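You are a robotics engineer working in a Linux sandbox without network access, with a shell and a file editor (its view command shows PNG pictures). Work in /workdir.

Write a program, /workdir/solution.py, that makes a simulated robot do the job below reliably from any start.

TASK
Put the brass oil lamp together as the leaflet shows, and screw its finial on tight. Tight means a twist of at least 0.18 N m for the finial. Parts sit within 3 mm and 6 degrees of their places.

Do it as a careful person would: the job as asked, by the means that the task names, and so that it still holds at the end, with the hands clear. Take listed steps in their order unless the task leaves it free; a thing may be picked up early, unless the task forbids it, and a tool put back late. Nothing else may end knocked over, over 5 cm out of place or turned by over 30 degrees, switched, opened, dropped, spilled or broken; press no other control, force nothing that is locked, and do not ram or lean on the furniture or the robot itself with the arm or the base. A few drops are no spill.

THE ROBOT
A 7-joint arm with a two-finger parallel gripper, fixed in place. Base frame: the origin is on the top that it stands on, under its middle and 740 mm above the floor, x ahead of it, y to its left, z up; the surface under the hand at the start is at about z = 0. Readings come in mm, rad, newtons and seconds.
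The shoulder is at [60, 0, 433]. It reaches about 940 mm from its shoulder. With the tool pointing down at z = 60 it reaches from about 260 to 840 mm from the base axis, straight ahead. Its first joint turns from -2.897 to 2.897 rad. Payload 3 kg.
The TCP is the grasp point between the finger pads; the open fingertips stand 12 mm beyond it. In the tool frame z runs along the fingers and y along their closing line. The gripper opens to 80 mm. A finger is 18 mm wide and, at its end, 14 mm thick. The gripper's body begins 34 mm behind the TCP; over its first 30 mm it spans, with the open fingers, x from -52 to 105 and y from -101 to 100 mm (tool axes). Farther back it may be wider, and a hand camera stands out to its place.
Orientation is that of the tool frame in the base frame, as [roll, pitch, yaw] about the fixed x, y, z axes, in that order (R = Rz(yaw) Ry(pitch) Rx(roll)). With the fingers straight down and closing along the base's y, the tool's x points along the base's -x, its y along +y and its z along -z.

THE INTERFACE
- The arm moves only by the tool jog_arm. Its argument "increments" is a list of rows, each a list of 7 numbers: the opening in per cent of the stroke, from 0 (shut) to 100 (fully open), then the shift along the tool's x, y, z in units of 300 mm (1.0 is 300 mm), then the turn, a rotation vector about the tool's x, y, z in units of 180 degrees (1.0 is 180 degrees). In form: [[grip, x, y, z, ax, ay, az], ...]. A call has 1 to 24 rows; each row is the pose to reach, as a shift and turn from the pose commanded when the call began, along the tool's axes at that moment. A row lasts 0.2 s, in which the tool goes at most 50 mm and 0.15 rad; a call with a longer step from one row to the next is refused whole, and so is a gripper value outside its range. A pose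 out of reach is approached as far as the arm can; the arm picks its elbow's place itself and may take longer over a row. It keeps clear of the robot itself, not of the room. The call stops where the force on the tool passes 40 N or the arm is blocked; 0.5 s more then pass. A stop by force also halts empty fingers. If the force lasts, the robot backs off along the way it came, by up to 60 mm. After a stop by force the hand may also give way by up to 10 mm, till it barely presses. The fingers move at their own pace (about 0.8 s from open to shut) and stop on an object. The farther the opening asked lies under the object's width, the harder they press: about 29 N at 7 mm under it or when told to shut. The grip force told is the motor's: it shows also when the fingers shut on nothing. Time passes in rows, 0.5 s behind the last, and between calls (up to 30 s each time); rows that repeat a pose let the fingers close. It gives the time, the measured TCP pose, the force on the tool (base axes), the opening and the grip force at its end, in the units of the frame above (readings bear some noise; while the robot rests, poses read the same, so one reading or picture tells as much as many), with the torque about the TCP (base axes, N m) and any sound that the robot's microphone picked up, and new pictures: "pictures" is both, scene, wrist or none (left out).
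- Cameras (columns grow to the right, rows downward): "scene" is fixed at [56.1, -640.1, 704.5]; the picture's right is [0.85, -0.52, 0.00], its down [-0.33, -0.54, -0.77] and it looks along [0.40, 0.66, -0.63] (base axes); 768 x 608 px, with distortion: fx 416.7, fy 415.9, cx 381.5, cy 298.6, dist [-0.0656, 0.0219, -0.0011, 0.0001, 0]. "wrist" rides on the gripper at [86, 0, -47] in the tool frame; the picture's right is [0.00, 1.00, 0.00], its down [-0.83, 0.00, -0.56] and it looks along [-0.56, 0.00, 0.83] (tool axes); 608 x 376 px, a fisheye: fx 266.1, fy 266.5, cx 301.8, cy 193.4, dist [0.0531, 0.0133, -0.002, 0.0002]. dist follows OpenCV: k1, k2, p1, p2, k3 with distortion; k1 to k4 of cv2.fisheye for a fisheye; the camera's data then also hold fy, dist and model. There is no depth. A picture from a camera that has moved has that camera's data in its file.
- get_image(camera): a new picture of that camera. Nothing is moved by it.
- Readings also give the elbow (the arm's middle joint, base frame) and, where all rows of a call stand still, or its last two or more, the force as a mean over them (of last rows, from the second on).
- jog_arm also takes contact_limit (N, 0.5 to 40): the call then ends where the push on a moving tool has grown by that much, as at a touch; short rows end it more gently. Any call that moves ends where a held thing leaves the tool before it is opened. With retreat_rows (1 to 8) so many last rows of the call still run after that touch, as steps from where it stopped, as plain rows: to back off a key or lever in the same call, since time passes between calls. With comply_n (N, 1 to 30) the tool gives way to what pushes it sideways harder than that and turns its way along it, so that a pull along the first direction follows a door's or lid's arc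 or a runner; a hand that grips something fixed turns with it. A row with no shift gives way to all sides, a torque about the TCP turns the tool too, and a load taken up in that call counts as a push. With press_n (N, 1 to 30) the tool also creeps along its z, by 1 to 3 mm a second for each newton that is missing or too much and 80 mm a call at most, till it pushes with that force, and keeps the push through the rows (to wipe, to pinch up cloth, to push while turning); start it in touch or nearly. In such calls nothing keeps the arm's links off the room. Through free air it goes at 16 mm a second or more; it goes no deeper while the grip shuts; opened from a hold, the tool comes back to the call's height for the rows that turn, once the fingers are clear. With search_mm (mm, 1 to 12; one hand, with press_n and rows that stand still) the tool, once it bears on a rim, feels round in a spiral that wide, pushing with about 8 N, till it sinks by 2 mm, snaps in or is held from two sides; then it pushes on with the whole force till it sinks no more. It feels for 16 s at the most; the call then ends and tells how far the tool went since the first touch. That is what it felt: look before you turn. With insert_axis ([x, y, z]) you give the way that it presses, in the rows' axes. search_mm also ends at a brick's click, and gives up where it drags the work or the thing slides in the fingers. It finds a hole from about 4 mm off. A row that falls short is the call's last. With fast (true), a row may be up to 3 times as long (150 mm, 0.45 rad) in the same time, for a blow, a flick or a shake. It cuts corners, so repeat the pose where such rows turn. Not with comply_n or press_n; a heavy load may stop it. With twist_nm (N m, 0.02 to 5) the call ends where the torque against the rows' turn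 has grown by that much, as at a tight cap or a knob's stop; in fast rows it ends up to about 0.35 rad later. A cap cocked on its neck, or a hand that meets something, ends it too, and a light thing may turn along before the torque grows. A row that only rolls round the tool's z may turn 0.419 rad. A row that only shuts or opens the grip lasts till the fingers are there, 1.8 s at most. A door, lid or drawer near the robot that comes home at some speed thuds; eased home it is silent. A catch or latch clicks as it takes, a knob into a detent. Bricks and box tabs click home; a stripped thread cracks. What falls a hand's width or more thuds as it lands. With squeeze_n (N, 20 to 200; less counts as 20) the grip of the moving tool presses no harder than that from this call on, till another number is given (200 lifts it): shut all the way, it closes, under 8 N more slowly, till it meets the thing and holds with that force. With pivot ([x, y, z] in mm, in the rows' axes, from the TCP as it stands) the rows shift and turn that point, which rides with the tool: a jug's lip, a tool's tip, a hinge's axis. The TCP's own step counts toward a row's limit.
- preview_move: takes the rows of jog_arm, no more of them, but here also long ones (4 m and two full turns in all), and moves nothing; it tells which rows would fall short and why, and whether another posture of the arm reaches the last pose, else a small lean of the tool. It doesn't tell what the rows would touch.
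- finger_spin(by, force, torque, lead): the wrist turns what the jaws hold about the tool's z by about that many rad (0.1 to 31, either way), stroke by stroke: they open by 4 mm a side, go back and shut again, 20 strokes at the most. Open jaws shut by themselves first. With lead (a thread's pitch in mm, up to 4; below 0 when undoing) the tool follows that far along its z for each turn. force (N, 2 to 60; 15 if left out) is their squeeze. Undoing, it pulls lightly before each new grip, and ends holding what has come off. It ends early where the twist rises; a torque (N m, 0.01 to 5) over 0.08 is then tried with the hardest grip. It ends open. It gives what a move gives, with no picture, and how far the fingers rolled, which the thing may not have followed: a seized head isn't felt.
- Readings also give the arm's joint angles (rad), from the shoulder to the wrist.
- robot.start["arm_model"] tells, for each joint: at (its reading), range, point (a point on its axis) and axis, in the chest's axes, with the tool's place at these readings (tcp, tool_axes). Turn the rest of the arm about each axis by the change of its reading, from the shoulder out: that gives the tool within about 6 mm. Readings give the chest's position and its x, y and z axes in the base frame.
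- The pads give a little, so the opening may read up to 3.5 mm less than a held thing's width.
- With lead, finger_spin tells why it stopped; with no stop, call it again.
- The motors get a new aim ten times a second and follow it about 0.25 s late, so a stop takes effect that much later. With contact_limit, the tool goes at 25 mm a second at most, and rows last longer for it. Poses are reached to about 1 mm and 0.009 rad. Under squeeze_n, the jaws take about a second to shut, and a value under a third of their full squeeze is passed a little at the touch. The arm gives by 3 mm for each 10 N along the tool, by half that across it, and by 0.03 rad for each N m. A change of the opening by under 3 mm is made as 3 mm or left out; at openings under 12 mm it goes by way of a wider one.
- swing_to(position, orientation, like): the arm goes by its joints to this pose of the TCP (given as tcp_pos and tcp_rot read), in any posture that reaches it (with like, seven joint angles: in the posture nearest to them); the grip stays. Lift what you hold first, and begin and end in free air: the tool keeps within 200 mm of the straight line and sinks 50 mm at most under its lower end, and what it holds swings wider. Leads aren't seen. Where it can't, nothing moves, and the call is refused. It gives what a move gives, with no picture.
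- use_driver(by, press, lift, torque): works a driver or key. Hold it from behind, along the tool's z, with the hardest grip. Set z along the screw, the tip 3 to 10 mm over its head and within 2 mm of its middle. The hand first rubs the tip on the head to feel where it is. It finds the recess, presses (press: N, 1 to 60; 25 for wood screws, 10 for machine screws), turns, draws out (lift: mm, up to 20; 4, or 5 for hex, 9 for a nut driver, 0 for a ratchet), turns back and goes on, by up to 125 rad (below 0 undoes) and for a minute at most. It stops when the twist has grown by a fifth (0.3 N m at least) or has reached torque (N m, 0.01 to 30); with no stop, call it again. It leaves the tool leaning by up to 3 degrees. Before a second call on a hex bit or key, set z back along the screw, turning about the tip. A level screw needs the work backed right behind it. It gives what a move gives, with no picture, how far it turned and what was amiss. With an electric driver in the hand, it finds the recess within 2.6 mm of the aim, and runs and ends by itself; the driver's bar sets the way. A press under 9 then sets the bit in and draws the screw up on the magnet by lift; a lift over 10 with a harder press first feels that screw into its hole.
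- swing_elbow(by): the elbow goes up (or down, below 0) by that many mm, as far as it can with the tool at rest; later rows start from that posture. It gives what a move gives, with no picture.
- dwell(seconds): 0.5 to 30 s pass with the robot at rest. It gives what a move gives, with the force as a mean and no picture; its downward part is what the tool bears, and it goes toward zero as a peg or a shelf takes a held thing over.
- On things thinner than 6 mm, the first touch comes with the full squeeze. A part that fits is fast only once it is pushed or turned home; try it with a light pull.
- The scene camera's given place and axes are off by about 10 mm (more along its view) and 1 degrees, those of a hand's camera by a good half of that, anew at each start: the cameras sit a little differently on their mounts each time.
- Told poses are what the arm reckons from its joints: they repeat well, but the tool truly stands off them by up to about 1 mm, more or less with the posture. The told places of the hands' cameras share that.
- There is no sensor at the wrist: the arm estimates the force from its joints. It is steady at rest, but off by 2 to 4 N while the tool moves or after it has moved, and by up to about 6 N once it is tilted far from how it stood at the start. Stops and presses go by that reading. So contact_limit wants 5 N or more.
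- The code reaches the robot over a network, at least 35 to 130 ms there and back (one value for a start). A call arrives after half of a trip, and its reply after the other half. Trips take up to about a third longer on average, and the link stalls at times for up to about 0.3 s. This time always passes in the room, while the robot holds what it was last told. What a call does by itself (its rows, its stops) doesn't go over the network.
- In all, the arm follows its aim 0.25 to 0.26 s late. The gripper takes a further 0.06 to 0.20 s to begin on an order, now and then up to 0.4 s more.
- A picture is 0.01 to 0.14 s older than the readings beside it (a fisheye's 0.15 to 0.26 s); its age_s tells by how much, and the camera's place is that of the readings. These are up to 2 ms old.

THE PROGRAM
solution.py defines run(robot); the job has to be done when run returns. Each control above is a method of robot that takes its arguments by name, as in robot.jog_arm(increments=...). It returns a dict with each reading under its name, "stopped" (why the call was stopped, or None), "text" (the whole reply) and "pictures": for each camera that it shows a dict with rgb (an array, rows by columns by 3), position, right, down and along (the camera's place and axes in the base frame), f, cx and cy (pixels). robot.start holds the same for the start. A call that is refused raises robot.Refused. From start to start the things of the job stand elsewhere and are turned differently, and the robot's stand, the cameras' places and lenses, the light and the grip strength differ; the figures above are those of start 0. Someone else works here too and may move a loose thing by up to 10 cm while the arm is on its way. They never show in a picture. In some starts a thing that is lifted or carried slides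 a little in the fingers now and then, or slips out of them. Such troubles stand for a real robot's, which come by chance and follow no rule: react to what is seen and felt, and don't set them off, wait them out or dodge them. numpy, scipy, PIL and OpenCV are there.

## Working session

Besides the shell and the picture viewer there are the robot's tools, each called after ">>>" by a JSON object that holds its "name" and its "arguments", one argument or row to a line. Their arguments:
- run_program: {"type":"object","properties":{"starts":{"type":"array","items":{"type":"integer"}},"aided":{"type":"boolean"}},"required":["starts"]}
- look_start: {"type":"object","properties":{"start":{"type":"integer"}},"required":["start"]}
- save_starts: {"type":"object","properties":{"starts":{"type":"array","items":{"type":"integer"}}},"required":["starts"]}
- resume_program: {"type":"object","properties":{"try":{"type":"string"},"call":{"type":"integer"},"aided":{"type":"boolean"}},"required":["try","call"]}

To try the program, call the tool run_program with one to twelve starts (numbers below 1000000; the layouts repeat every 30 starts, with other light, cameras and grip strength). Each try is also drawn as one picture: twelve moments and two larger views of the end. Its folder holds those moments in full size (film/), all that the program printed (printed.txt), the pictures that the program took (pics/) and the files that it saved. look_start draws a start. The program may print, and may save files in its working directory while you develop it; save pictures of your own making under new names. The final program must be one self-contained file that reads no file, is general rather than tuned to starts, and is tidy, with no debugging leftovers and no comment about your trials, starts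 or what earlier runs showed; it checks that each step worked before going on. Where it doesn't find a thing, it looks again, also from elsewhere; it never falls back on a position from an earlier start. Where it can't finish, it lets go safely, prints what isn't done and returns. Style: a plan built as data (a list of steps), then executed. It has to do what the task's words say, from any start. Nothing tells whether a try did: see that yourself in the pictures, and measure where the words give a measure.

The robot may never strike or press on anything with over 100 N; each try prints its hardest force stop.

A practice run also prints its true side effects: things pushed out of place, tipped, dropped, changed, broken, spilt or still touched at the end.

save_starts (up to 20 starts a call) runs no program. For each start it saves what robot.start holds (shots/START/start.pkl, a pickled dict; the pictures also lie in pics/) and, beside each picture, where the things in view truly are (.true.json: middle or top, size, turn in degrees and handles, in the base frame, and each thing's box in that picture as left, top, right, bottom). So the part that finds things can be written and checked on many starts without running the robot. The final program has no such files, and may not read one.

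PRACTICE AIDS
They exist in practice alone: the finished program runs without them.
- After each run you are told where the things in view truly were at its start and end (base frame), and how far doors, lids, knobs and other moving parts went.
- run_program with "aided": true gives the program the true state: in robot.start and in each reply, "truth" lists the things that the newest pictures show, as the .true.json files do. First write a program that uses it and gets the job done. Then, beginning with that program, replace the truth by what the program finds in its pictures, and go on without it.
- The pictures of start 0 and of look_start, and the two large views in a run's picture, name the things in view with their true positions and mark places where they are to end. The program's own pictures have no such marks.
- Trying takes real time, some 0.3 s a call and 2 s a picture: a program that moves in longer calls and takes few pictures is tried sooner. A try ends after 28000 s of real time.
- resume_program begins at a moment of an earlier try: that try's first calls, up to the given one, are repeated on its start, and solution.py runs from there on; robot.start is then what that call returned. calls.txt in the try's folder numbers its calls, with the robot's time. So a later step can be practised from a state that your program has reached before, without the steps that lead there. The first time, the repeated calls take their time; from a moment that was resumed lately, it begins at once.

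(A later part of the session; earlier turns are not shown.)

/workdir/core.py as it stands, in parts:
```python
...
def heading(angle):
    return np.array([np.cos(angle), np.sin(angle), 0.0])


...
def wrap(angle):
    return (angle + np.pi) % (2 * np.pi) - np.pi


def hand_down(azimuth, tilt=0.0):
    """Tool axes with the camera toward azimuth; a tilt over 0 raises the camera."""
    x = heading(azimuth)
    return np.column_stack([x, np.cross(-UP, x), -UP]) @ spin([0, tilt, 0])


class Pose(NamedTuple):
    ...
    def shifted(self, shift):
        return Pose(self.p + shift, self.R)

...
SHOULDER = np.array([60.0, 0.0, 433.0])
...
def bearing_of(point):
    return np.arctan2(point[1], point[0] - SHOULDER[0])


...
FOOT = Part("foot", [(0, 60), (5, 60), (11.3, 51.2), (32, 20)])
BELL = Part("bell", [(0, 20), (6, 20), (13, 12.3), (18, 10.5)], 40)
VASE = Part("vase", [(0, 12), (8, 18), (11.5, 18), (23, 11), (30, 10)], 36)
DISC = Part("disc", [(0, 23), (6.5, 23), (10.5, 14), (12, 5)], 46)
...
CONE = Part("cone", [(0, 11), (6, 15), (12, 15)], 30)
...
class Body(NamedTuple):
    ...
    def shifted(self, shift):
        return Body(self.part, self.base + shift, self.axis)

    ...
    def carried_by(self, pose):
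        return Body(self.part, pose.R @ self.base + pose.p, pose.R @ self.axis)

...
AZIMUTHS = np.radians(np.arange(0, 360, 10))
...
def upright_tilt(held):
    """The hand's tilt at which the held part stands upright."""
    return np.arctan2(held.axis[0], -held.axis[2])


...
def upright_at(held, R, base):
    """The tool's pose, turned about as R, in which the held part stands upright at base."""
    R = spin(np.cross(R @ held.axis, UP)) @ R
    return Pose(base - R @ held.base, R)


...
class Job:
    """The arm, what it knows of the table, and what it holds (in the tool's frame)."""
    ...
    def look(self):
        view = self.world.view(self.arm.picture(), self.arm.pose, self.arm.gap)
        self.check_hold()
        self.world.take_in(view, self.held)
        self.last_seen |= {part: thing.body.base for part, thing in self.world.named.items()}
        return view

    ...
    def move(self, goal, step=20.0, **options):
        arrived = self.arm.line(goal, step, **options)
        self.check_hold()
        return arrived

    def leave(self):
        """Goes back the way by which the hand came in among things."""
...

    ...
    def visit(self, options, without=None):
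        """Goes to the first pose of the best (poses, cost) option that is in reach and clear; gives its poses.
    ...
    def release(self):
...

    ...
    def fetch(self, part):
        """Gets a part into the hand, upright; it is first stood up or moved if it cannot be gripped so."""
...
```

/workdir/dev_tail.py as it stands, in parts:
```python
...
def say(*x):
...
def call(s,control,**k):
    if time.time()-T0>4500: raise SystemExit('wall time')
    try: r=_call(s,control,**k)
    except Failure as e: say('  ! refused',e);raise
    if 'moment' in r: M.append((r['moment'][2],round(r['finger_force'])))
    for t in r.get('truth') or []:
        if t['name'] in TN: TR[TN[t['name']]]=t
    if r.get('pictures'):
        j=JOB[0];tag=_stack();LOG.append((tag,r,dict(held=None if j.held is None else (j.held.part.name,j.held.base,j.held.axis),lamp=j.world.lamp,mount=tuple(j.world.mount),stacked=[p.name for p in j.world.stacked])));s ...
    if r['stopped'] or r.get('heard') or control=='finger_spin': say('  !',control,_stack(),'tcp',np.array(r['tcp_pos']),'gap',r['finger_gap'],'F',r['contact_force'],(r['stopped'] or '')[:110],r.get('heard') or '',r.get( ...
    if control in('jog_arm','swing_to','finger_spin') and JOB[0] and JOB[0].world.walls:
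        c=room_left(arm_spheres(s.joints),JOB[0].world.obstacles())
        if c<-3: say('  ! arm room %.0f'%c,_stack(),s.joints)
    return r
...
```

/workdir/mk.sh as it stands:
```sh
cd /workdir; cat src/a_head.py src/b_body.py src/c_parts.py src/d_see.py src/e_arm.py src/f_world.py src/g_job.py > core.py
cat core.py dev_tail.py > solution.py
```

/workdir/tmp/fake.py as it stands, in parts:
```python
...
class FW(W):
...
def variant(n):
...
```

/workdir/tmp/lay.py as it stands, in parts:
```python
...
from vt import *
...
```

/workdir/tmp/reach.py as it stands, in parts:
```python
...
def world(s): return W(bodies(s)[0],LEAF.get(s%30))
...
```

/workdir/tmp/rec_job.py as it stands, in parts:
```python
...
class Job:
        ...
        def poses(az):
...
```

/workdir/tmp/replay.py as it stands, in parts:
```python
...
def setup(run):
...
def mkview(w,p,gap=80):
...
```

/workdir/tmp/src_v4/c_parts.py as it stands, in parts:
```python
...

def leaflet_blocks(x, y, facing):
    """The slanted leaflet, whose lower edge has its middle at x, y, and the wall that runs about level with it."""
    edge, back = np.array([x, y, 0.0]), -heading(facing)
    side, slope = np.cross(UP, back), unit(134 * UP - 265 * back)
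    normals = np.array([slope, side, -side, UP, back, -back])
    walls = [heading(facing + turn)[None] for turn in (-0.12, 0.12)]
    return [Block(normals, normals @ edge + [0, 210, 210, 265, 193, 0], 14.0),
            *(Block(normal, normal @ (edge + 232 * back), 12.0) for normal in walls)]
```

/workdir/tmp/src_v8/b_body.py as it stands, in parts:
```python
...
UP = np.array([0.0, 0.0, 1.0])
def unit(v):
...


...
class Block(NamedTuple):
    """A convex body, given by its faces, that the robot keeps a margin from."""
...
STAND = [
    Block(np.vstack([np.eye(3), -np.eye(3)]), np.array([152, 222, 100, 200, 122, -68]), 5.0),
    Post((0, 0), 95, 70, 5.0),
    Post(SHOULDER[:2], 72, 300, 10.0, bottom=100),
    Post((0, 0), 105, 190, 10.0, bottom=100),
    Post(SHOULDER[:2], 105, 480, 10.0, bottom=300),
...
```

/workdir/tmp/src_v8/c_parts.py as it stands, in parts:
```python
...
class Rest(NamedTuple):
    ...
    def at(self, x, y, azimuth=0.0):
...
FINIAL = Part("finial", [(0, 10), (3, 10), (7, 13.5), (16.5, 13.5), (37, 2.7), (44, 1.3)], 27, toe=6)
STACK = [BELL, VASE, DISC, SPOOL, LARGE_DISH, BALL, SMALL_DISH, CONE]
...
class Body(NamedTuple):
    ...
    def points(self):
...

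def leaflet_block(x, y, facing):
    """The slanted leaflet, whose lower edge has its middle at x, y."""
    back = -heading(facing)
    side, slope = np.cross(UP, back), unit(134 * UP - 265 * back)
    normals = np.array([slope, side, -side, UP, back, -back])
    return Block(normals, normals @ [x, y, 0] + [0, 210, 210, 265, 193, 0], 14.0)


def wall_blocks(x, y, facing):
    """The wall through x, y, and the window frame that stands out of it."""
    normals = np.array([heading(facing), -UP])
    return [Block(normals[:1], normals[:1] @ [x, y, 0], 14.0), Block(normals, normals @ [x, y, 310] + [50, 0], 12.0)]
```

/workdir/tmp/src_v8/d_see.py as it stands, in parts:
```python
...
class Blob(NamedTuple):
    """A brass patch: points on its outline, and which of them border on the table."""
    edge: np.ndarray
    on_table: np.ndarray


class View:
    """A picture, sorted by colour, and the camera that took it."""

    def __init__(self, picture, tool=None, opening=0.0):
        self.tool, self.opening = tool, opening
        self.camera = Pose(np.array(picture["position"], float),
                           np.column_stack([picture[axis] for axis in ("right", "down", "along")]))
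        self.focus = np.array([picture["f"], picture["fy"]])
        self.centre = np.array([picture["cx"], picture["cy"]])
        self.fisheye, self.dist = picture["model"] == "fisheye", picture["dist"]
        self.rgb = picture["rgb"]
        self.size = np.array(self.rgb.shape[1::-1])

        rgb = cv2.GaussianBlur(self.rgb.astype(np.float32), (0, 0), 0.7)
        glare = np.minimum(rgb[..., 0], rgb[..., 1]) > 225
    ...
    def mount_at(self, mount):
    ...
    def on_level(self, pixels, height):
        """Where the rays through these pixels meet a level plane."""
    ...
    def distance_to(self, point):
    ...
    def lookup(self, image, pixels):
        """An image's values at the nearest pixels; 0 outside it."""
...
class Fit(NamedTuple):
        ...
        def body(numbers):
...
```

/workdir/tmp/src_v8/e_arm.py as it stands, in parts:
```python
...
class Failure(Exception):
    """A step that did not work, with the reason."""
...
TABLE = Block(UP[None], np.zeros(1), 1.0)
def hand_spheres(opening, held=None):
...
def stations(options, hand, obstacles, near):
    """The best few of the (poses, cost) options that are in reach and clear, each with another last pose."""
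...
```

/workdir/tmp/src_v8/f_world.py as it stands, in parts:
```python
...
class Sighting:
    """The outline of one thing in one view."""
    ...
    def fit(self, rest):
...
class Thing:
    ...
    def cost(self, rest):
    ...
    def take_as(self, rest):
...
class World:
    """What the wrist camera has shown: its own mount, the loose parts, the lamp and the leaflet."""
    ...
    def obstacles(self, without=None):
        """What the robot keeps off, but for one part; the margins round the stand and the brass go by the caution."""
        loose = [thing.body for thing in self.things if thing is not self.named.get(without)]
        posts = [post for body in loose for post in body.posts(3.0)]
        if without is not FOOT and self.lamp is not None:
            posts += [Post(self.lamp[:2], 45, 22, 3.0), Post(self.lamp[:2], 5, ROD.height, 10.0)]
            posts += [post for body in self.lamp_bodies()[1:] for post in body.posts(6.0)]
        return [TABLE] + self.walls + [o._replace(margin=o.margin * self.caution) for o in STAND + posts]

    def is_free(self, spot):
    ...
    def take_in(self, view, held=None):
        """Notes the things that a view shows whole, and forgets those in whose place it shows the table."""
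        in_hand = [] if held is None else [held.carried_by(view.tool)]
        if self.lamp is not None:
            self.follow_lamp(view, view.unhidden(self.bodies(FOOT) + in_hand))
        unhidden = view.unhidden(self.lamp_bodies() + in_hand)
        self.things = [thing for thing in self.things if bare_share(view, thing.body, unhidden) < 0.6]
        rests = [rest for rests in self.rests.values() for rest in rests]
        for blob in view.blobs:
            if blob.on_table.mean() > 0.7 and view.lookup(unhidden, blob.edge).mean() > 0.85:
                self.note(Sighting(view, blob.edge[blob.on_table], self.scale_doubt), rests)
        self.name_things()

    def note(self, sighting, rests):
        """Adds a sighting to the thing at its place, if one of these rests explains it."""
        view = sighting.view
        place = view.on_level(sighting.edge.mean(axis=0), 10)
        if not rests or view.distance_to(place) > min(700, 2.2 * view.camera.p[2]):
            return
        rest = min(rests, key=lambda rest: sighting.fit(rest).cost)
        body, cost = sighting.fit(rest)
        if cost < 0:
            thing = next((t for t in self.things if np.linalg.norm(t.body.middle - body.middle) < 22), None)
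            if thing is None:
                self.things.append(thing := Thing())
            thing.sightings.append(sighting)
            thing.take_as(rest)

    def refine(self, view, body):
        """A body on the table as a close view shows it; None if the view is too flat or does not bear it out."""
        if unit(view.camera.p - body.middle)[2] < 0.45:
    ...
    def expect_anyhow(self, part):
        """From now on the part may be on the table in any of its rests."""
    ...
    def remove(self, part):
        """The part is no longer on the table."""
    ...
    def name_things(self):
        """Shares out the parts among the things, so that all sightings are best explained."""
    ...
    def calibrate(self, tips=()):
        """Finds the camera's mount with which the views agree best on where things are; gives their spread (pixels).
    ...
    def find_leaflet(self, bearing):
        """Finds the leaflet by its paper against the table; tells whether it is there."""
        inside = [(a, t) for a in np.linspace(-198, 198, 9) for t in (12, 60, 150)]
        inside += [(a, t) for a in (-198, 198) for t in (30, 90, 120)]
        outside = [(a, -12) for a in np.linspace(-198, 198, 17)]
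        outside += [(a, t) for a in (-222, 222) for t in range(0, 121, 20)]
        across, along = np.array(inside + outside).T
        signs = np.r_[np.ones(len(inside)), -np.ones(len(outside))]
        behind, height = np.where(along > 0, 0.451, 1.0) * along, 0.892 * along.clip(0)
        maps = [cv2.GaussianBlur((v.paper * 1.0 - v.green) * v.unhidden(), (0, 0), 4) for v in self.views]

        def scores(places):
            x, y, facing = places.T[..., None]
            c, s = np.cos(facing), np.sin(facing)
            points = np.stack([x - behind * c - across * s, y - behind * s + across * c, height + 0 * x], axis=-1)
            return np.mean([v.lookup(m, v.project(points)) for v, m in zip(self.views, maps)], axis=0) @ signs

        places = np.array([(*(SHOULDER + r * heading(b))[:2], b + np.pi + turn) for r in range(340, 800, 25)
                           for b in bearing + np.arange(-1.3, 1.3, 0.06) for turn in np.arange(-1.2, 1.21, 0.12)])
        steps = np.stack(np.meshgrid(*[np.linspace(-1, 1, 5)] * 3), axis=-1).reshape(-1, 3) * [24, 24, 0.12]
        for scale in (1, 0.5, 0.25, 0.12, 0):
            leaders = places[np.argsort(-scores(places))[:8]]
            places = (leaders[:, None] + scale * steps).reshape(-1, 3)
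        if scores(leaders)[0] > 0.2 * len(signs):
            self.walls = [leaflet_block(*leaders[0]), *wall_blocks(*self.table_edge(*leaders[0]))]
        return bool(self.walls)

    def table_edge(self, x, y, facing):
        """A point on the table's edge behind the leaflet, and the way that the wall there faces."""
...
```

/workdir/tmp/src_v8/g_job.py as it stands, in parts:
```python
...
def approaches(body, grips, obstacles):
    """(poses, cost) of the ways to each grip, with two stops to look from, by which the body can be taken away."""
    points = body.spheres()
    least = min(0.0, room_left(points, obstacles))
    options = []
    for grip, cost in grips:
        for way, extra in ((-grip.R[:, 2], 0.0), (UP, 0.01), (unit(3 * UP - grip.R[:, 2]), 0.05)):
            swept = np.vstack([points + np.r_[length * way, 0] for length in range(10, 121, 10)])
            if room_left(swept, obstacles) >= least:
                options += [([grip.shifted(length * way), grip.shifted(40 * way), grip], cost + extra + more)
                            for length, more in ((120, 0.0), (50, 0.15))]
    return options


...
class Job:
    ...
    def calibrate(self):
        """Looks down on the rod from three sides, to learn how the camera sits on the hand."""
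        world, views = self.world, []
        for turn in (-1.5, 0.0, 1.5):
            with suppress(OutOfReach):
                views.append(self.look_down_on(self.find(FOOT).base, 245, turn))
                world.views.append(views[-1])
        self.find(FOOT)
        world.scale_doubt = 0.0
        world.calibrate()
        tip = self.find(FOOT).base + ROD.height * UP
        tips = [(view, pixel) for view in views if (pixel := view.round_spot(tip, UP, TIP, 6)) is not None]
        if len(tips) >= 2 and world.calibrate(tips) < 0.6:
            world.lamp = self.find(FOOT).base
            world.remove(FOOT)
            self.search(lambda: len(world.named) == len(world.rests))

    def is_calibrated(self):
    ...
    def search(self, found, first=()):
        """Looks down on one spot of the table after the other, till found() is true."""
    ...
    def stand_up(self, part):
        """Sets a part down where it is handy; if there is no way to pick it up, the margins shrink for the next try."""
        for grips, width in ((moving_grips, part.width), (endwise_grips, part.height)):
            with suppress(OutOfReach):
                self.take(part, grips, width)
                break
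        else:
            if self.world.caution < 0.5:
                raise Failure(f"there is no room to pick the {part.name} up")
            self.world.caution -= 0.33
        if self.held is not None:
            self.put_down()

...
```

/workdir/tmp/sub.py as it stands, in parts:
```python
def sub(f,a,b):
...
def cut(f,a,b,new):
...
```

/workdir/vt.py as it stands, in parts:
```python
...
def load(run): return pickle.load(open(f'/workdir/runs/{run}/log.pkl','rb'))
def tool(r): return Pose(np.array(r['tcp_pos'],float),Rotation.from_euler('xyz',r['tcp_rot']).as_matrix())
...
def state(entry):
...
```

View /workdir/tmp/m.png

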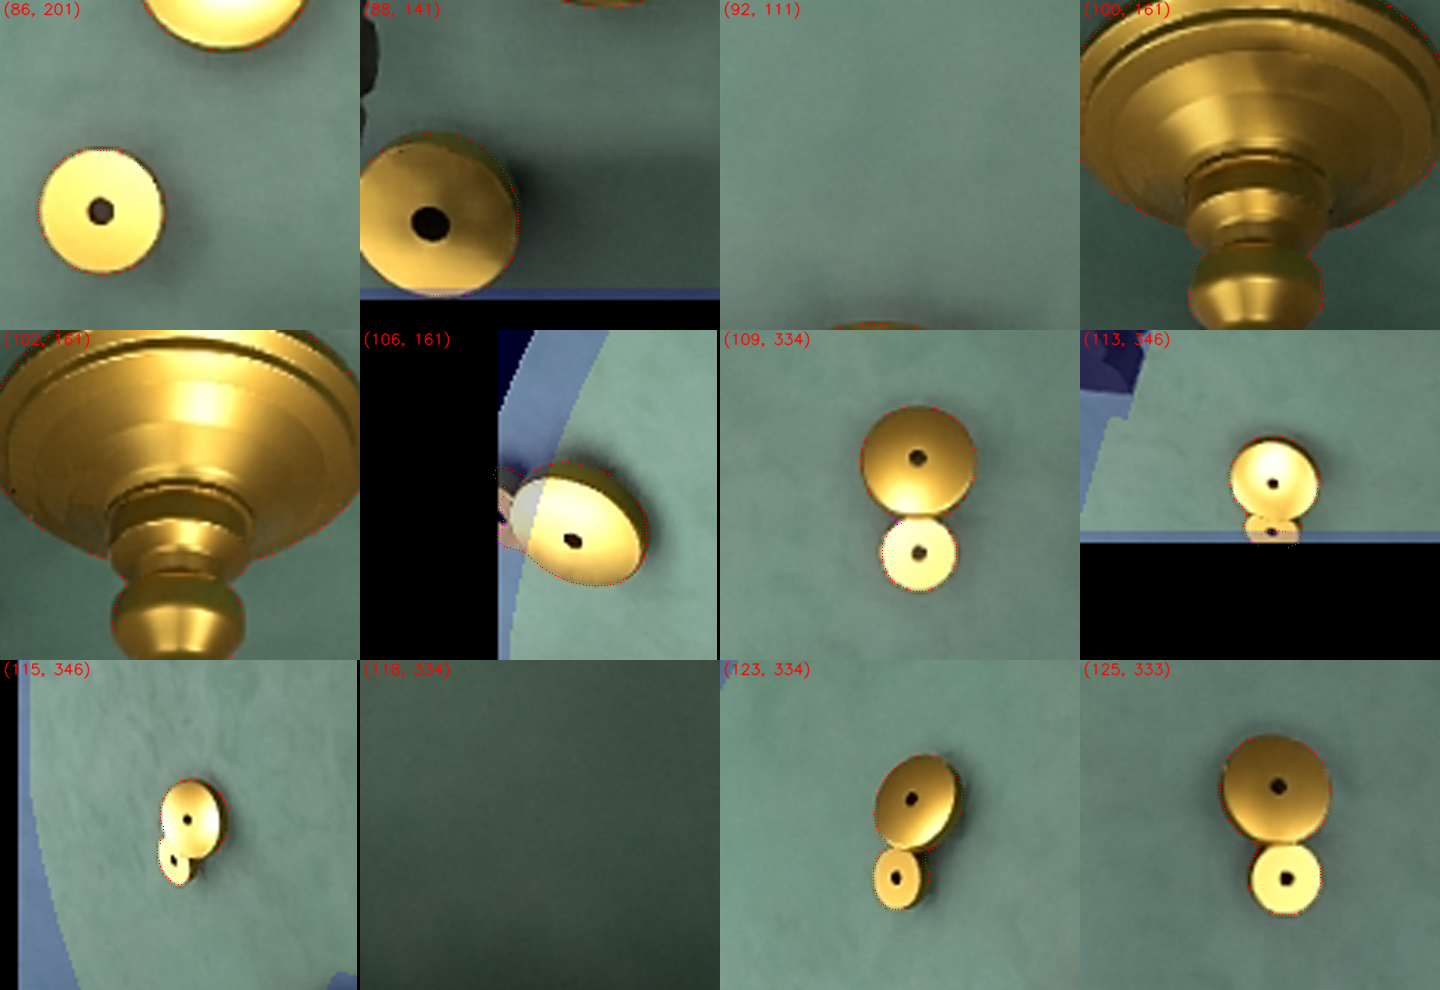

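```bash
cd /workdir && cat > tmp/e52.py <<'E'
import sys; sys.path.insert(0,'/workdir/tmp')
from sub import *
sub('d_see.py','''    edge: np.ndarray
    on_table: np.ndarray

''','''    edge: np.ndarray
    on_table: np.ndarray

    def lobes(self):
        """The nearly closed stretches of the outline between its notches, as they show where things touch."""
        count, notches = len(self.edge), []
        corners = np.sort(cv2.convexHull(self.edge.astype(np.float32), returnPoints=False)[:, 0])
        for a, b in pairwise([*corners, corners[0] + count]):
            bay = self.edge[np.arange(a, b + 1) % count] - self.edge[a]
            depths = np.abs(bay @ [bay[-1, 1], -bay[-1, 0]])
            if depths.max() > 2.5 * np.hypot(*bay[-1]):
                notches.append(a + depths.argmax())
        for a, b in pairwise(notches + [first + count for first in notches[:1]]):
            stretch = np.arange(a + 2, b - 1) % count
            if len(stretch) > 25 and np.linalg.norm(self.edge[stretch[0]] - self.edge[stretch[-1]]) < 0.45 * len(stretch):
                yield Blob(self.edge[stretch], self.on_table[stretch])

''')
sub('f_world.py','''        rests = [rest for rests in self.rests.values() for rest in rests]
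        for blob in view.blobs:
            if blob.on_table.mean() > 0.7 and view.lookup(unhidden, blob.edge).mean() > 0.85:
                self.note(Sighting(view, blob.edge[blob.on_table], self.scale_doubt), rests)
        self.name_things()

    def note(self, sighting, rests):
        """Adds a sighting to the thing at its place, if one of these rests explains it."""
        view = sighting.view
        place = view.on_level(sighting.edge.mean(axis=0), 10)
        if not rests or view.distance_to(place) > min(700, 2.2 * view.camera.p[2]):
            return
        rest = min(rests, key=lambda rest: sighting.fit(rest).cost)
''','''        for blob in view.blobs:
            if not self.note(view, blob, unhidden) and self.lamp is not None:
                for lobe in blob.lobes():
                    self.note(view, lobe, unhidden)
        self.name_things()

    def note(self, view, blob, unhidden):
        """Adds an outline to the sightings of the thing at its place; tells whether a part at rest explains it."""
        rests = [rest for rests in self.rests.values() for rest in rests]
        if (not rests or blob.on_table.mean() < 0.7 or view.lookup(unhidden, blob.edge).mean() < 0.85
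                or view.distance_to(view.on_level(blob.edge.mean(axis=0), 10)) > min(700, 2.2 * view.camera.p[2])):
            return False
        sighting = Sighting(view, blob.edge[blob.on_table], self.scale_doubt)
        rest = min(rests, key=lambda rest: sighting.fit(rest).cost)
''')
sub('f_world.py','''            thing.take_as(rest)

    def refine''','''            thing.take_as(rest)
        return cost < 0

    def refine''')
E
python tmp/e52.py && sh mk.sh
cat > tmp/v301b.py <<'E'
import sys; sys.path.insert(0,'/workdir'); sys.path.insert(0,'/workdir/tmp')
from replay import *
w,b,P=setup('042_start301')
for p in P[:6]:
    v=mkview(w,p);w.take_in(v);w.views.append(v)
w.scale_doubt=0;print(w.calibrate())
w.lamp=np.array([405.5,51,0]);
for p in (FOOT,BELL,VASE,DISC): w.remove(p)
w.stacked=[BELL,VASE];w.expect_anyhow(DISC)
for p in P:
    if 100<=p['n']<=132:
        v=mkview(w,p);w.take_in(v)
        t=w.named.get(DISC)
        print(p['n'],len(w.things),[k.name for k in w.named],None if t is None else (t.body.middle,t.body.axis,[round(t.cost(r),2) for r in DISC.rests]),w.named[CONE].body.middle)
print([(round(r.lean,2),round(r.height,1)) for r in DISC.rests])
E
OMP_NUM_THREADS=1 python tmp/v301b.py
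cat > tmp/leafacc.py <<'E'
import sys; sys.path.insert(0,'/workdir')
from vt import *
import core,glob,os
np.set_printoptions(suppress=True,precision=1)
got=[];lb=core.leaflet_block
def spy(*a): got.append(a);return lb(*a)
core.leaflet_block=spy
for run in sorted(glob.glob('/workdir/runs/041_*')+glob.glob('/workdir/runs/034_*')):
    L=load(os.path.basename(run))
    T=[t for e in L for t in e[1].get('truth') or [] if t['name']=='leaflet']
    if not T: continue
    t=T[0]
    w=World(L[0][1]['pictures']['wrist'],tool(L[0][1]))
    for e in L:
        if not e[0].startswith('survey'): break
        v=w.view(e[1]['pictures']['wrist'],tool(e[1]),80);w.take_in(v);w.views.append(v)
    if FOOT not in w.named: continue
    w.calibrate();b=bearing_of(w.named[FOOT].body.base)
    f=np.radians(t['yaw'])-np.pi/2;true=np.array(t['centre'])+96.5*heading(f)
    def e():
        w.find_leaflet(b);x,y,fa=got[-1];d=np.array([x,y,0])-true
        return 'ahead %.1f side %.1f turn %.1f'%(d@heading(f),d@heading(f+np.pi/2),np.degrees(wrap(fa-f)))
    a=e()
    w.views=[state(x)[0] for x in L[:7]]
    for v in w.views: v.mount_at(Pose(*L[8][2]['mount']))
    print(os.path.basename(run),a,'| later',e(),flush=True)
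E
OMP_NUM_THREADS=1 timeout 500 python tmp/leafacc.py
```

```text
0.09324304836447084
100 6 ['large dish', 'spool', 'cone', 'small dish', 'ball', 'finial'] None [708.2  100.14   6.  ]
102 6 ['large dish', 'spool', 'cone', 'small dish', 'ball', 'finial'] None [708.2  100.14   6.  ]
106 6 ['large dish', 'spool', 'cone', 'small dish', 'ball', 'finial'] None [708.2  100.14   6.  ]
109 7 ['large dish', 'spool', 'cone', 'small dish', 'ball', 'finial', 'disc'] (array([674.89,  93.7 ,   6.  ]), array([0., 0., 1.]), [np.float64(-0.97), 1.0, np.float64(-0.67)]) [710.72 100.67   6.  ]
113 7 ['large dish', 'spool', 'cone', 'small dish', 'ball', 'finial', 'disc'] (array([676.86,  93.3 ,   6.  ]), array([0., 0., 1.]), [np.float64(-1.12), np.float64(1.37), np.float64(-0.68)]) [710.72 100.67   6.  ]
115 7 ['large dish', 'spool', 'cone', 'small dish', 'ball', 'finial', 'disc'] (array([676.86,  93.3 ,   6.  ]), array([0., 0., 1.]), [np.float64(-1.12), np.float64(1.37), np.float64(-0.68)]) [710.72 100.67   6.  ]
118 7 ['large dish', 'cone', 'small dish', 'ball', 'finial', 'disc', 'spool'] (array([676.86,  93.3 ,   6.  ]), array([0., 0., 1.]), [np.float64(-1.12), np.float64(1.37), np.float64(-0.68)]) [710.72 100.67   6.  ]
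123 7 ['large dish', 'cone', 'small dish', 'ball', 'finial', 'disc', 'spool'] (array([676.83,  89.83,   6.  ]), array([0., 0., 1.]), [np.float64(-1.52), np.float64(1.26), np.float64(-0.93)]) [710.2  101.39   6.  ]
125 7 ['large dish', 'cone', 'small dish', 'ball', 'finial', 'disc', 'spool'] (array([675.08,  96.07,   6.  ]), array([0., 0., 1.]), [np.float64(-2.39), np.float64(2.26), np.float64(-1.48)]) [710.87 100.42   6.  ]
127 7 ['large dish', 'cone', 'small dish', 'ball', 'finial', 'disc', 'spool'] (array([675.08,  96.07,   6.  ]), array([0., 0., 1.]), [np.float64(-2.39), np.float64(2.26), np.float64(-1.48)]) [710.87 100.42   6.  ]
130 7 ['large dish', 'cone', 'small dish', 'ball', 'finial', 'disc', 'spool'] (array([675.08,  96.07,   6.  ]), array([0., 0., 1.]), [np.float64(-2.39), np.float64(2.26), np.float64(-1.48)]) [710.87 100.42   6.  ]
132 7 ['large dish', 'cone', 'small dish', 'ball', 'finial', 'disc', 'spool'] (array([675.08,  96.07,   6.  ]), array([0., 0., 1.]), [np.float64(-2.39), np.float64(2.26), np.float64(-1.48)]) [710.87 100.42   6.  ]
[(np.float64(0.0), np.float64(6.0)), (np.float64(1.57), np.float64(23.0)), (np.float64(3.14), np.float64(6.0))]
034_start120 ahead -5.6 side 3.7 turn 0.9 | later ahead 2.9 side 3.7 turn 0.4
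034_start121 ahead 1.4 side -11.0 turn -0.0 | later ahead 0.0 side 2.2 turn 0.4
034_start122 ahead 0.9 side 3.9 turn 0.5 | later ahead 0.2 side 2.3 turn 0.1
034_start123 ahead 2.6 side 5.8 turn -0.4 | later ahead 3.1 side -0.6 turn 0.5
034_start124 ahead 0.7 side 2.0 turn 0.9 | later ahead 2.2 side -4.0 turn 0.1
034_start125 ahead 1.5 side 5.0 turn -0.4 | later ahead 0.4 side 3.2 turn 0.1
034_start127 ahead -9.6 side -5.6 turn -0.1 | later ahead 0.2 side -3.3 turn -0.5
034_start128 ahead -2.3 side -0.5 turn 0.4 | later ahead 0.8 side 0.6 turn -0.5
034_start129 ahead 7.2 side 7.9 turn -0.4 | later ahead 0.2 side 3.1 turn 0.1
034_start131 ahead -3.8 side -0.9 turn -0.2 | later ahead 0.8 side -1.8 turn -0.7
034_start132 ahead 0.6 side -3.6 turn 1.5 | later ahead 0.1 side 4.0 turn 1.1
034_start133 ahead 2.1 side -1.3 turn 0.9 | later ahead 0.7 side 3.8 turn 0.8
041_start122 ahead 1.3 side 5.5 turn 0.5 | later ahead -0.5 side 0.9 turn -0.4
041_start227 ahead 11.8 side 2.2 turn -0.6 | later ahead -0.1 side -0.7 turn -0.2
041_start229 ahead -0.1 side 10.0 turn 1.3 | later ahead 0.1 side 4.0 turn 0.9
041_start234 ahead 4.4 side 1.8 turn 0.6 | later ahead 1.5 side 4.6 turn 0.6
041_start235 ahead 0.2 side -2.3 turn 0.0 | later ahead 1.3 side -3.3 turn -0.8
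041_start236 ahead 1.8 side 7.5 turn -0.5 | later ahead 2.5 side 0.2 turn -0.1
041_start237 ahead 1.0 side -3.8 turn 0.4 | later ahead -0.0 side -2.6 turn -0.9
041_start238 ahead -6.4 side -4.3 turn 0.8 | later ahead 2.0 side 2.1 turn -0.0
041_start239 ahead -2.1 side 1.6 turn 0.6 | later ahead 1.0 side 0.3 turn 0.2
041_start242 ahead 3.3 side 2.1 turn -0.3 | later ahead 0.3 side -1.3 turn -0.7
041_start257 ahead 2.2 side 2.0 turn -0.1 | later ahead 0.9 side 1.8 turn -0.1
041_start259 ahead 6.6 side 2.1 turn 1.6 | later ahead 2.1 side 3.6 turn 0.8
```

```bash
cd /workdir && cat tmp/t122d.py; cat tmp/fake.py | head -150
```

```text
import sys; sys.path.insert(0,'/workdir'); sys.path.insert(0,'/workdir/tmp')
from fake import *
B,leaf=variant(2)
def f(xy):
    B[BELL]=BELL.rests[0].at(*xy)
    w=FW(B,leaf)
    b=B[BELL];hand=hand_spheres(BELL.width+BELL.play)
    q0=np.array([0.2,0.6,0.7,2.5,-1.2,0.7,-3.2])
    for k,c in enumerate((1,.67,.34)):
        w.caution=c;obs=w.obstacles(BELL)
        for g in (threading_grips,moving_grips):
            st=stations(approaches(b,g(b),obs),hand,obs,q0)
            if st: return '%s%d:%-2d'%(g.__name__[0],k,len(st))
    return '  -  '
from multiprocessing import Pool
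xs=range(156,200,6)
print('   ',*['%5d'%x for x in xs])
with Pool(2) as P:
  for y in range(135,215,10):
    print(y,*P.map(f,[(x,y) for x in xs]),flush=True)
"""Kinematic stand-in for the robot, to try the planner on many layouts."""
import sys; sys.path.insert(0,'/workdir'); sys.path.insert(0,'/workdir/tmp')
from reach import *
import time,io,contextlib
np.set_printoptions(precision=2,suppress=True,linewidth=200)
core.fit_close=lambda v,u,b,s:b
class V:
    def __init__(s,w,tool): s.w=w;s.tool=tool;s.camera=Pose(tool.p+tool.R@w.mount.p,None)
    def unhidden(s,*a): return None
    def round_spot(s,*a): return 1
    def on_level(s,*a): return s.w.lamp.copy()
class FW(W):
    def view(s,pic,tool,o): return V(s,tool)
    def take_in(s,*a): pass
    def height_error(s,*a): return 0
    def is_free(s,spot): return room_left(np.array([[*spot[:2], 30, 50], [*spot[:2], 100, 110]]), s.obstacles()[1:]) >= 0
def loose_ik(pose,q):
    lo,hi=core.JOINT_LOW,core.JOINT_HIGH
    r=solve_joints(pose,q)
    if r is None:
        core.JOINT_LOW,core.JOINT_HIGH=lo-0.05,hi+0.05;r=solve_joints(pose,q);core.JOINT_LOW,core.JOINT_HIGH=lo,hi
    return r
class Rob:
    class Refused(Exception): pass
    def __init__(s,q): s.q=q;s.gap=80;s.start=s.rep();s.swings=0;s.job=None;s.length=0
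    def rep(s,stopped=None):
        P=tool_pose(s.q);return {'tcp_pos':P.p,'tcp_rot':Rotation.from_matrix(P.R).as_euler('xyz'),'joint angles':s.q,'finger_gap':s.gap,'stopped':stopped,'moment':[0,0,0.4*(s.gap<30)],'pictures':{'wrist':None}}
    def swing_to(s,position,like,orientation): s.length+=np.abs(s.q-like).max();s.q=np.array(like);s.swings+=1;return s.rep()
    def run(s,rows):
        P=tool_pose(s.q);q=s.q
        for r in rows:
            for T in tool_pose(q).between(Pose(P.p+P.R@np.array(r[1:4])*300,P.R@spin(np.array(r[4:])*np.pi)),30,.2):
                n=loose_ik(T,q)
                if n is None: return q,False
                q=n
        return q,True
    def preview_move(s,increments): return {'text':'' if s.run(increments)[1] else 'would fall short'}
    def jog_arm(s,increments,pictures=None,twist_nm=None,press_n=None,**k):
        if press_n: increments=[[increments[0][0],0,0,8/300,0,0,0]]
        if twist_nm: return s.rep('torque grew')
        s.q,ok=s.run(increments);g=increments[-1][0]*.8
        if g>0: s.gap=g
        elif s.gap>0 and 'squeeze_n' in k:
            p=s.job.aim;t=s.job.world.named.get(p)
            s.gap=(p.height if t and abs(t.body.axis@tool_pose(s.q).R[:,1])>.7 else p.width)-.6
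        return s.rep()
    def finger_spin(s,**k): s.gap=35;return s.rep('twist')
class FJ(Job):
    def __init__(s,w,rob):
        s.arm=Arm(rob);s.world=w;s.bearing=bearing_of(np.mean([t.body.base for t in w.things],axis=0))
        s.held=None;s.way_out=None;s.visited=[];s.last_seen={};s.felt_tight=False;rob.job=s;s.notes=[]
    def take(s,p,g,w): s.aim=p;s.notes.append(p.name[:2]+g.__name__[0]);super().take(p,g,w)
    def release(s):
        b=s.held.carried_by(s.arm.pose);super().release()
        if np.hypot(*(b.base-s.world.lamp)[:2])>20:
            p=b.part;t=Thing();t.body=p.rests[0].at(*b.middle[:2]) if b.axis[2]>np.cos(p.tipping) else p.rests[1].at(*b.middle[:2],np.arctan2(b.axis[1],b.axis[0]))
            s.world.things.append(t);s.world.named[p]=t
def variant(n):
    B,_=bodies(n%30);leaf=LEAF[n%30]
    if n<30: return B,leaf
    rng=np.random.default_rng(n)
    while True:
        a=rng.uniform(-.3,.3);R=spin([0,0,a]);d=np.r_[rng.uniform(-40,40,2),0];c=B[FOOT].base
        mv=lambda p:(R@(p-c)+c+d)[:2]
        loose=[p for p in B if p is not FOOT];small=[p for p in loose if p.radius<30];to=dict(zip(small,rng.permutation(small)))
        N={p:(FINIAL.rests[1] if p is FINIAL else p.rests[0]).at(*mv(B[to.get(p,p)].middle),rng.uniform(0,6.3)) for p in B}
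        L=(mv(np.r_[leaf[0],0]),leaf[1]+np.degrees(a))
        r={p:np.linalg.norm((b.middle-SHOULDER)[:2]) for p,b in N.items()}
        if not 290<r[FOOT]<680 or max(r.values())>840: continue
        if any(STAND[0].distance(np.r_[b.middle[:2],80][None])[0]<max(18,p.radius-5) for p,b in N.items()): continue
        return N,L
DET=[];_d=core.detour
def det(*a):
    try: r=_d(*a);DET.append('+');return r
    except OutOfReach: DET.append('-');raise
core.detour=det
def trial(n):
    DET.clear()
    B,leaf=variant(n);w=FW(B,leaf);b=bearing_of(w.lamp)
    rob=Rob(core.solve_joints(Pose(SHOULDER+400*heading(b),hand_down(b+np.pi,.25)).at_height(400),[b,0,0,2.2,0,.5,0]));j=FJ(w,rob);t=time.time();res='ok'
    out=io.StringIO()
    with contextlib.redirect_stdout(out):
        for step in PLAN[2:]:
            try: carry_out(j,step)
            except GiveUp: res='FAIL '+step.text;break
    extra=[k for k in j.notes if k[2]!="t"]
    return '%d %s %s swings %d det %s len %.0f %.0fs %s'%(n,res,' '.join(extra),rob.swings,''.join(DET),rob.length,time.time()-t,sorted(set(out.getvalue().splitlines())) or '')
if __name__=='__main__':
    from multiprocessing import Pool
    with Pool(int(__import__("os").environ.get("NP",2))) as P:
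        for r in P.imap(trial,map(int,sys.argv[1:])): print(r,flush=True)
```

```bash
cd /workdir && cat tmp/reach.py | head -40; cat > tmp/e53.py <<'E'
import sys; sys.path.insert(0,'/workdir/tmp')
from sub import *
cut('c_parts.py','def leaflet_block(','def wall_blocks','''def leaflet_blocks(x, y, facing):
    """The slanted leaflet, whose lower edge has its middle at x, y: the whole of it, and its upper part."""
    back = -heading(facing)
    side, slope = np.cross(UP, back), unit(134 * UP - 265 * back)
    normals = np.array([slope, side, -side, UP, back, -back, -UP])
    return [Block(normals, normals @ [x, y, bottom * 0] + [0, 210, 210, 265, 193, 0, -bottom], 14.0)
            for bottom in (-50, 120)]


'''.replace('bottom * 0','0'))
sub('f_world.py','[leaflet_block(*leaders[0]), *wall_blocks(*self.table_edge(*leaders[0]))]','leaflet_blocks(*leaders[0]) + wall_blocks(*self.table_edge(*leaders[0]))')
sub('f_world.py','''        """What the robot keeps off, but for one part; the margins round the stand and the brass go by the caution."""
''','''        """What the robot keeps off, but for one part; the margins round what is low or brass go by the caution."""
''')
sub('f_world.py','''        return [TABLE] + self.walls + [o._replace(margin=o.margin * self.caution) for o in STAND + posts]
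''','''        near = [o._replace(margin=o.margin * self.caution) for o in self.walls[:1] + STAND + posts]
        return [TABLE] + self.walls[1:] + near
''')
sub('g_job.py','''            if self.world.caution < 0.5:
                raise Failure(f"there is no room to pick the {part.name} up")
            self.world.caution -= 0.33
''','''            if self.world.caution < 0.3:
                raise Failure(f"there is no room to pick the {part.name} up")
            self.world.caution -= 0.3
''')
sub('g_job.py','''            world.remove(FOOT)
            self.search(''','''            world.remove(FOOT)
            world.find_leaflet(self.bearing)
            self.search(''')
sub('g_job.py','((-grip.R[:, 2], 0.0), (UP, 0.01), (unit(3 * UP - grip.R[:, 2]), 0.05))','((UP, 0.0), (unit(3 * UP - grip.R[:, 2]), 0.04), (-grip.R[:, 2], 0.08))')
E
python tmp/e53.py && sh mk.sh && grep -n "leaflet_block" tmp/*.py | head
```

```text
import sys; sys.path.insert(0,'/workdir'); sys.path.insert(0,'/workdir/tmp')
from lay import *
import core
LEAF=pickle.load(open('/workdir/tmp/leaf.pkl','rb'))
for n,w in pickle.load(open('/workdir/tmp/walls.pkl','rb')).items(): LEAF[n]=(*LEAF[n],w)
class W(World):
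    def __init__(s,B,leaf):
        s.caution=1.0;s.things=[];s.named={};s.stacked=[];s.walls=[];s.views=[];s.rests={}
        s.lamp=B[FOOT].base
        s.mount=Pose(np.array([86,0,-47.]),np.array([[0,1,0],[-.83,0,-.56],[-.56,0,.83]]).T)
        for p,b in B.items():
            if p is FOOT: continue
            t=Thing();t.body=b;s.things.append(t);s.named[p]=t
        if leaf:
            c,yaw=leaf[:2];facing=np.radians(yaw)-np.pi/2
            e=np.array([*c,0])+96.5*heading(facing)
            w=leaf[2] if len(leaf)>2 else (*(e-225*heading(facing))[:2],facing)
            s.walls=[leaflet_block(e[0],e[1],facing),*wall_blocks(*w)]
def world(s): return W(bodies(s)[0],LEAF.get(s%30))
Q0=np.array([0,0.2,0,2.3,0,0.6,0])
if __name__=='__main__':
  for s in map(int,sys.argv[1:]):
    w=world(s);out=[]
    for p in STACK+[FINIAL]:
        b=w.named[p].body;hand=hand_spheres(opening_for(p));obs=w.obstacles(p)
        t=stations(approaches(threading_grips(b)),hand,obs,Q0) if p is not FINIAL else []
        m=stations(approaches(moving_grips(b)),hand,obs,Q0) if len(t)<6 else None
        out.append('%s:%d%s'%(p.name[:2],len(t),'' if m is None else '/%d'%len(m)))
        w.remove(p);w.stacked.append(p)
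    print(s,'leaf' if w.walls else '    ',' '.join(out),flush=True)
tmp/c19.py:10:        print(q,'tcp',P.p.round(),'elbow',F[3,:3,3].round(),'wrist',F[5,:3,3].round(),'armmaxx',(S[:,0]+S[:,3]).max().round(),'handmaxx',(H[:,0]+H[:,3]).max().round(),'room',round(room_left(np.vstack([H,S]),[leaflet_block(415,545,np.pi+0.017)]),1))
tmp/core_fake_snapshot.py:353:def leaflet_blocks(x, y, facing):
tmp/core_fake_snapshot.py:1078:            self.walls = leaflet_blocks(*leaders[0])
tmp/core_old.py:376:def leaflet_block(x, y, facing):
tmp/core_old.py:1135:            self.walls = [leaflet_block(*leaders[0]), *wall_blocks(*self.table_edge(*leaders[0]))]
tmp/e1.py:3:cut('c_parts.py','def leaflet_blocks(',None,'''def leaflet_block(x, y, facing):
tmp/e1.py:16:sub('f_world.py','''            self.walls = leaflet_blocks(*leaders[0])
tmp/e1.py:18:''','''            self.walls = [leaflet_block(*leaders[0]), *wall_blocks(*self.table_edge(*leaders[0]))]
tmp/e53.py:3:cut('c_parts.py','def leaflet_block(','def wall_blocks','''def leaflet_blocks(x, y, facing):
tmp/e53.py:13:sub('f_world.py','[leaflet_block(*leaders[0]), *wall_blocks(*self.table_edge(*leaders[0]))]','leaflet_blocks(*leaders[0]) + wall_blocks(*self.table_edge(*leaders[0]))')
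```

```bash
cd /workdir && sed -i 's/s.walls=\[leaflet_block(e\[0\],e\[1\],facing),\*wall_blocks(\*w)\]/s.walls=leaflet_blocks(e[0],e[1],facing)+wall_blocks(*w)/' tmp/reach.py && cat > tmp/cover.py <<'E'
import sys; sys.path.insert(0,'/workdir'); sys.path.insert(0,'/workdir/tmp')
from fake import *
n=int(sys.argv[1]);part={p.name.split()[0]:p for p in STACK+[FINIAL]}[sys.argv[2]];ri=int(sys.argv[3]);az=float(sys.argv[4])
B,leaf=variant(n)
order=STACK+[FINIAL];done=order[:order.index(part)]
facing=np.radians(leaf[1])-np.pi/2;e=np.array([*leaf[0],0])+96.5*heading(facing);A,S=heading(facing),heading(facing+np.pi/2)
lamp=B[FOOT].base;print('lamp ahead',(lamp-e)@A,'side',(lamp-e)@S)
def f(xy):
    b=part.rests[ri].at(*xy[:2],facing+az)
    P=b.points()
    if ((P-e)@A+0.505*P[:,2]).min()<-0.5 or (np.hypot(*(P-lamp)[:,:2].T)+1.5*np.maximum(P[:,2]-5,0)).min()<59: return '.'
    w=FW({FOOT:B[FOOT],part:b},leaf);w.stacked=done
    q0=np.array([0.2,0.6,0.7,2.5,-1.2,0.7,-3.2])
    for k,c in enumerate((1,.7,.4,.1)):
        w.caution=c;obs=w.obstacles(part)
        for g,wd,nm in ([(threading_grips,part.width,'0123')] if b.is_upright else [])+[(moving_grips,part.width,'abcd'),(endwise_grips,part.height,'ABCD')]+([(core.extra_grips,part.width,'wxyz')] if hasattr(core,'extra_grips') else []):
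            if stations(approaches(b,g(b),obs),hand_spheres(wd+part.play),obs,q0): return nm[k]
    return '#'
from multiprocessing import Pool
sides=(lamp-e)@S+np.arange(-150,151,20.)
with Pool(2) as P:
  for a in [part.radius+0.5]+list(range(30,int((lamp-e)@A)+120,20)):
    print('%4d'%a,*P.map(f,[e+a*A+s*S for s in sides]),flush=True)
E
export OMP_NUM_THREADS=1; time timeout 560 python tmp/cover.py 4 disc 0 0
```

```text
lamp ahead 223.54864553869407 side -114.6030736448519
  23 0 0 0 0 0 0 b b b 1 0 0 0 0 0 0
  30 0 0 0 0 0 0 a a a 0 0 0 0 0 0 0
  50 0 0 0 0 0 0 0 0 0 0 0 0 0 0 0 0
  70 0 0 0 0 0 0 0 0 a 0 0 0 0 0 0 0
  90 0 0 0 0 0 0 0 a a 0 0 0 0 0 0 0
 110 0 0 0 0 0 0 0 0 0 0 0 0 0 0 0 0
 130 0 0 0 0 0 0 0 0 0 0 0 0 0 0 0 0
 150 0 0 0 0 0 0 . . . . 0 0 0 0 0 0
 170 0 0 0 0 0 . . . . . . 0 0 0 0 0
 190 0 0 0 0 . . . . . . . . 0 0 0 0
 210 0 0 0 0 . . . . . . . . 0 0 0 0
 230 0 0 0 0 . . . . . . . . 0 0 0 0
 250 0 0 0 0 . . . . . . . . 0 0 0 0
 270 0 0 0 0 0 . . . . . . 0 0 0 0 0
 290 0 0 0 0 0 0 . . . . 0 0 0 0 0 0
 310 0 0 0 0 0 0 0 0 0 0 0 0 0 0 0 0
 330 0 0 0 0 0 0 0 0 0 0 0 0 0 0 0 0
real	2m0.789s
user	3m46.002s
sys	0m0.165s
```

```bash
cd /workdir && export OMP_NUM_THREADS=1; time timeout 570 python tmp/cover.py 27 finial 1 1.0; python - <<'E'
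from core import *
for p in STACK+[FINIAL]: print(p.name,[(round(r.lean,2),round(r.height,1)) for r in p.rests],round(p.belly,1),round(p.tipping,2))
E
```

```text
lamp ahead 151.7743622838688 side 18.216504399534042
  14 . . . . . . . . . . . . . . . .
  30 C C d d # # # # # # # # D d d d
  50 a a a # C C # # # # # # c a a a
  70 a a a a C # # # # # D b a a a a
  90 a a a b b c # # . # D A a a a a
 110 a a a a a . . . . . . B a a a a
 130 a a a a a . . . . . . . a a a a
 150 a a a a a . . . . . . . a a a a
 170 a a a a c . . . . . . . a a a a
 190 a a a a c . . . . . . . a a a a
 210 a a a a a A . . . . . a a a a a
 230 a a a a a A A C # a a a a a a a
 250 a a a a a a a a a a a a a a a a
 270 a a a a a a a a a a a a a a a a
bell [(np.float64(0.0), np.float64(9.0)), (np.float64(2.24), np.float64(13.8)), (np.float64(3.14), np.float64(9.0))] 3.0 1.24
vase [(np.float64(0.0), np.float64(15.0)), (np.float64(0.93), np.float64(18.6)), (np.float64(1.98), np.float64(15.1)), (np.float64(3.14), np.float64(15.0))] 9.8 0.75
disc [(np.float64(0.0), np.float64(6.0)), (np.float64(1.57), np.float64(23.0)), (np.float64(3.14), np.float64(6.0))] 3.2 1.36
spool [(np.float64(0.0), np.float64(12.0)), (np.float64(1.57), np.float64(12.0))] 12.0 0.79
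large dish [(np.float64(0.0), np.float64(13.0)), (np.float64(3.14), np.float64(13.0))] 13.2 1.16
ball [(np.float64(0.0), np.float64(10.0)), (np.float64(1.02), np.float64(13.6)), (np.float64(1.57), np.float64(15.0))] 10.0 0.78
small dish [(np.float64(0.0), np.float64(11.0)), (np.float64(1.57), np.float64(36.0)), (np.float64(3.14), np.float64(11.0))] 9.0 1.09
cone [(np.float64(0.0), np.float64(6.0)), (np.float64(1.57), np.float64(15.0)), (np.float64(3.14), np.float64(6.0))] 9.0 1.03
finial [(np.float64(0.0), np.float64(22.0)), (np.float64(1.57), np.float64(13.5)), (np.float64(1.99), np.float64(10.1)), (np.float64(3.14), np.float64(22.0))] 11.8 0.61
real	7m48.807s
user	14m37.638s
sys	0m0.274s
```

```bash
cd /workdir && cat > dev_stage.py <<'E'


# ================= staged drops (practice only)
_carry=carry_out
def stage(job,part,rng):
    w=job.world
    job.visited.clear();job.fetch(part);job.look()
    kinds=KINDS(part,rng)
    for kind in kinds:
        opts=[]
        for _ in range(6):
            a=rng.uniform(0,6.3)
            if kind=='neighbour':
                others=[t.body for t in w.named.values()]
                if not others: break
                o=others[rng.integers(len(others))]
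                top=o.points()[:,2].max()
                tg=o.middle*[1,1,0]+(o.part.radius+part.radius-rng.uniform(0,5))*heading(a)+(top+6)*UP
            elif kind=='foot': tg=w.lamp+(60+part.radius-rng.uniform(2,14))*heading(a)+32*UP
            elif kind=='high': tg=w.lamp+rng.uniform(110,170)*heading(a)+rng.uniform(120,200)*UP
            elif kind=='leaflet':
                b=w.walls[0];back=b.normals[4];side=b.normals[1]
                e=np.linalg.solve(b.normals[[0,1,3]],b.offsets[[0,1,3]]-[0,210,265])
                tg=e-(part.radius-rng.uniform(0,6))*back+rng.uniform(-170,170)*side+36*UP
            if not 260<np.linalg.norm((tg-SHOULDER)[:2])<720: continue
            t=upright_tilt(job.held)
            for az in AZIMUTHS[::2]:
                d=upright_at(job.held,hand_down(az,t),tg);opts.append(([d.shifted(70*UP),d],0.0))
        w.caution=0.7
        try: poses=job.visit(opts)
        except OutOfReach: continue
        finally: w.caution=1.0
        job.way_out=poses[0];job.move(poses[1],10)
        at=job.held.carried_by(job.arm.pose).base
        job.release();job.leave()
        say('STAGED',part.name,kind,at);print('staged',part.name,kind,at.round())
        return
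def KINDS(part,rng): return list(rng.permutation(['neighbour','foot','leaflet','high'],))
def carry_out(job,step):
    if step.action in (Job.thread,Job.start_thread):
        rng=np.random.default_rng(int(abs(job.world.lamp[0])*7+step.arguments[0].height))
        try: stage(job,step.arguments[0],rng)
        except Failure as f: print('staging failed',f)
        t0=job.arm.reply['time']
        _carry(job,step);print('   recovered in %.0f s'%(job.arm.reply['time']-t0))
    elif step.action is not Job.screw_tight: _carry(job,step)
E
sed -i 's/time.time()-T0>4500/time.time()-T0>2400/' dev_tail.py && sh mk.sh && cat core.py dev_tail.py dev_stage.py > solution.py && python -c "import solution" && rm -f trace.txt; export OMP_NUM_THREADS=1; time timeout 560 python tmp/fake.py 0 1 2 3 4 5 6 7 9 27
```

```text
0 ok fim swings 70 det  len 54 35s 
1 ok fim fim swings 71 det  len 65 38s 
2 ok fim swings 94 det ++ len 71 28s 
3 ok fim swings 75 det  len 66 29s 
4 ok fim swings 88 det  len 54 23s 
5 ok fim swings 83 det + len 55 36s 
6 ok fim fie fim swings 113 det  len 65 34s 
7 ok fim swings 109 det  len 63 28s 
9 ok fim fim swings 79 det  len 51 41s 
27 ok fim swings 91 det ++ len 62 34s 
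real	2m45.118s
user	5m22.330s
sys	0m0.160s
```

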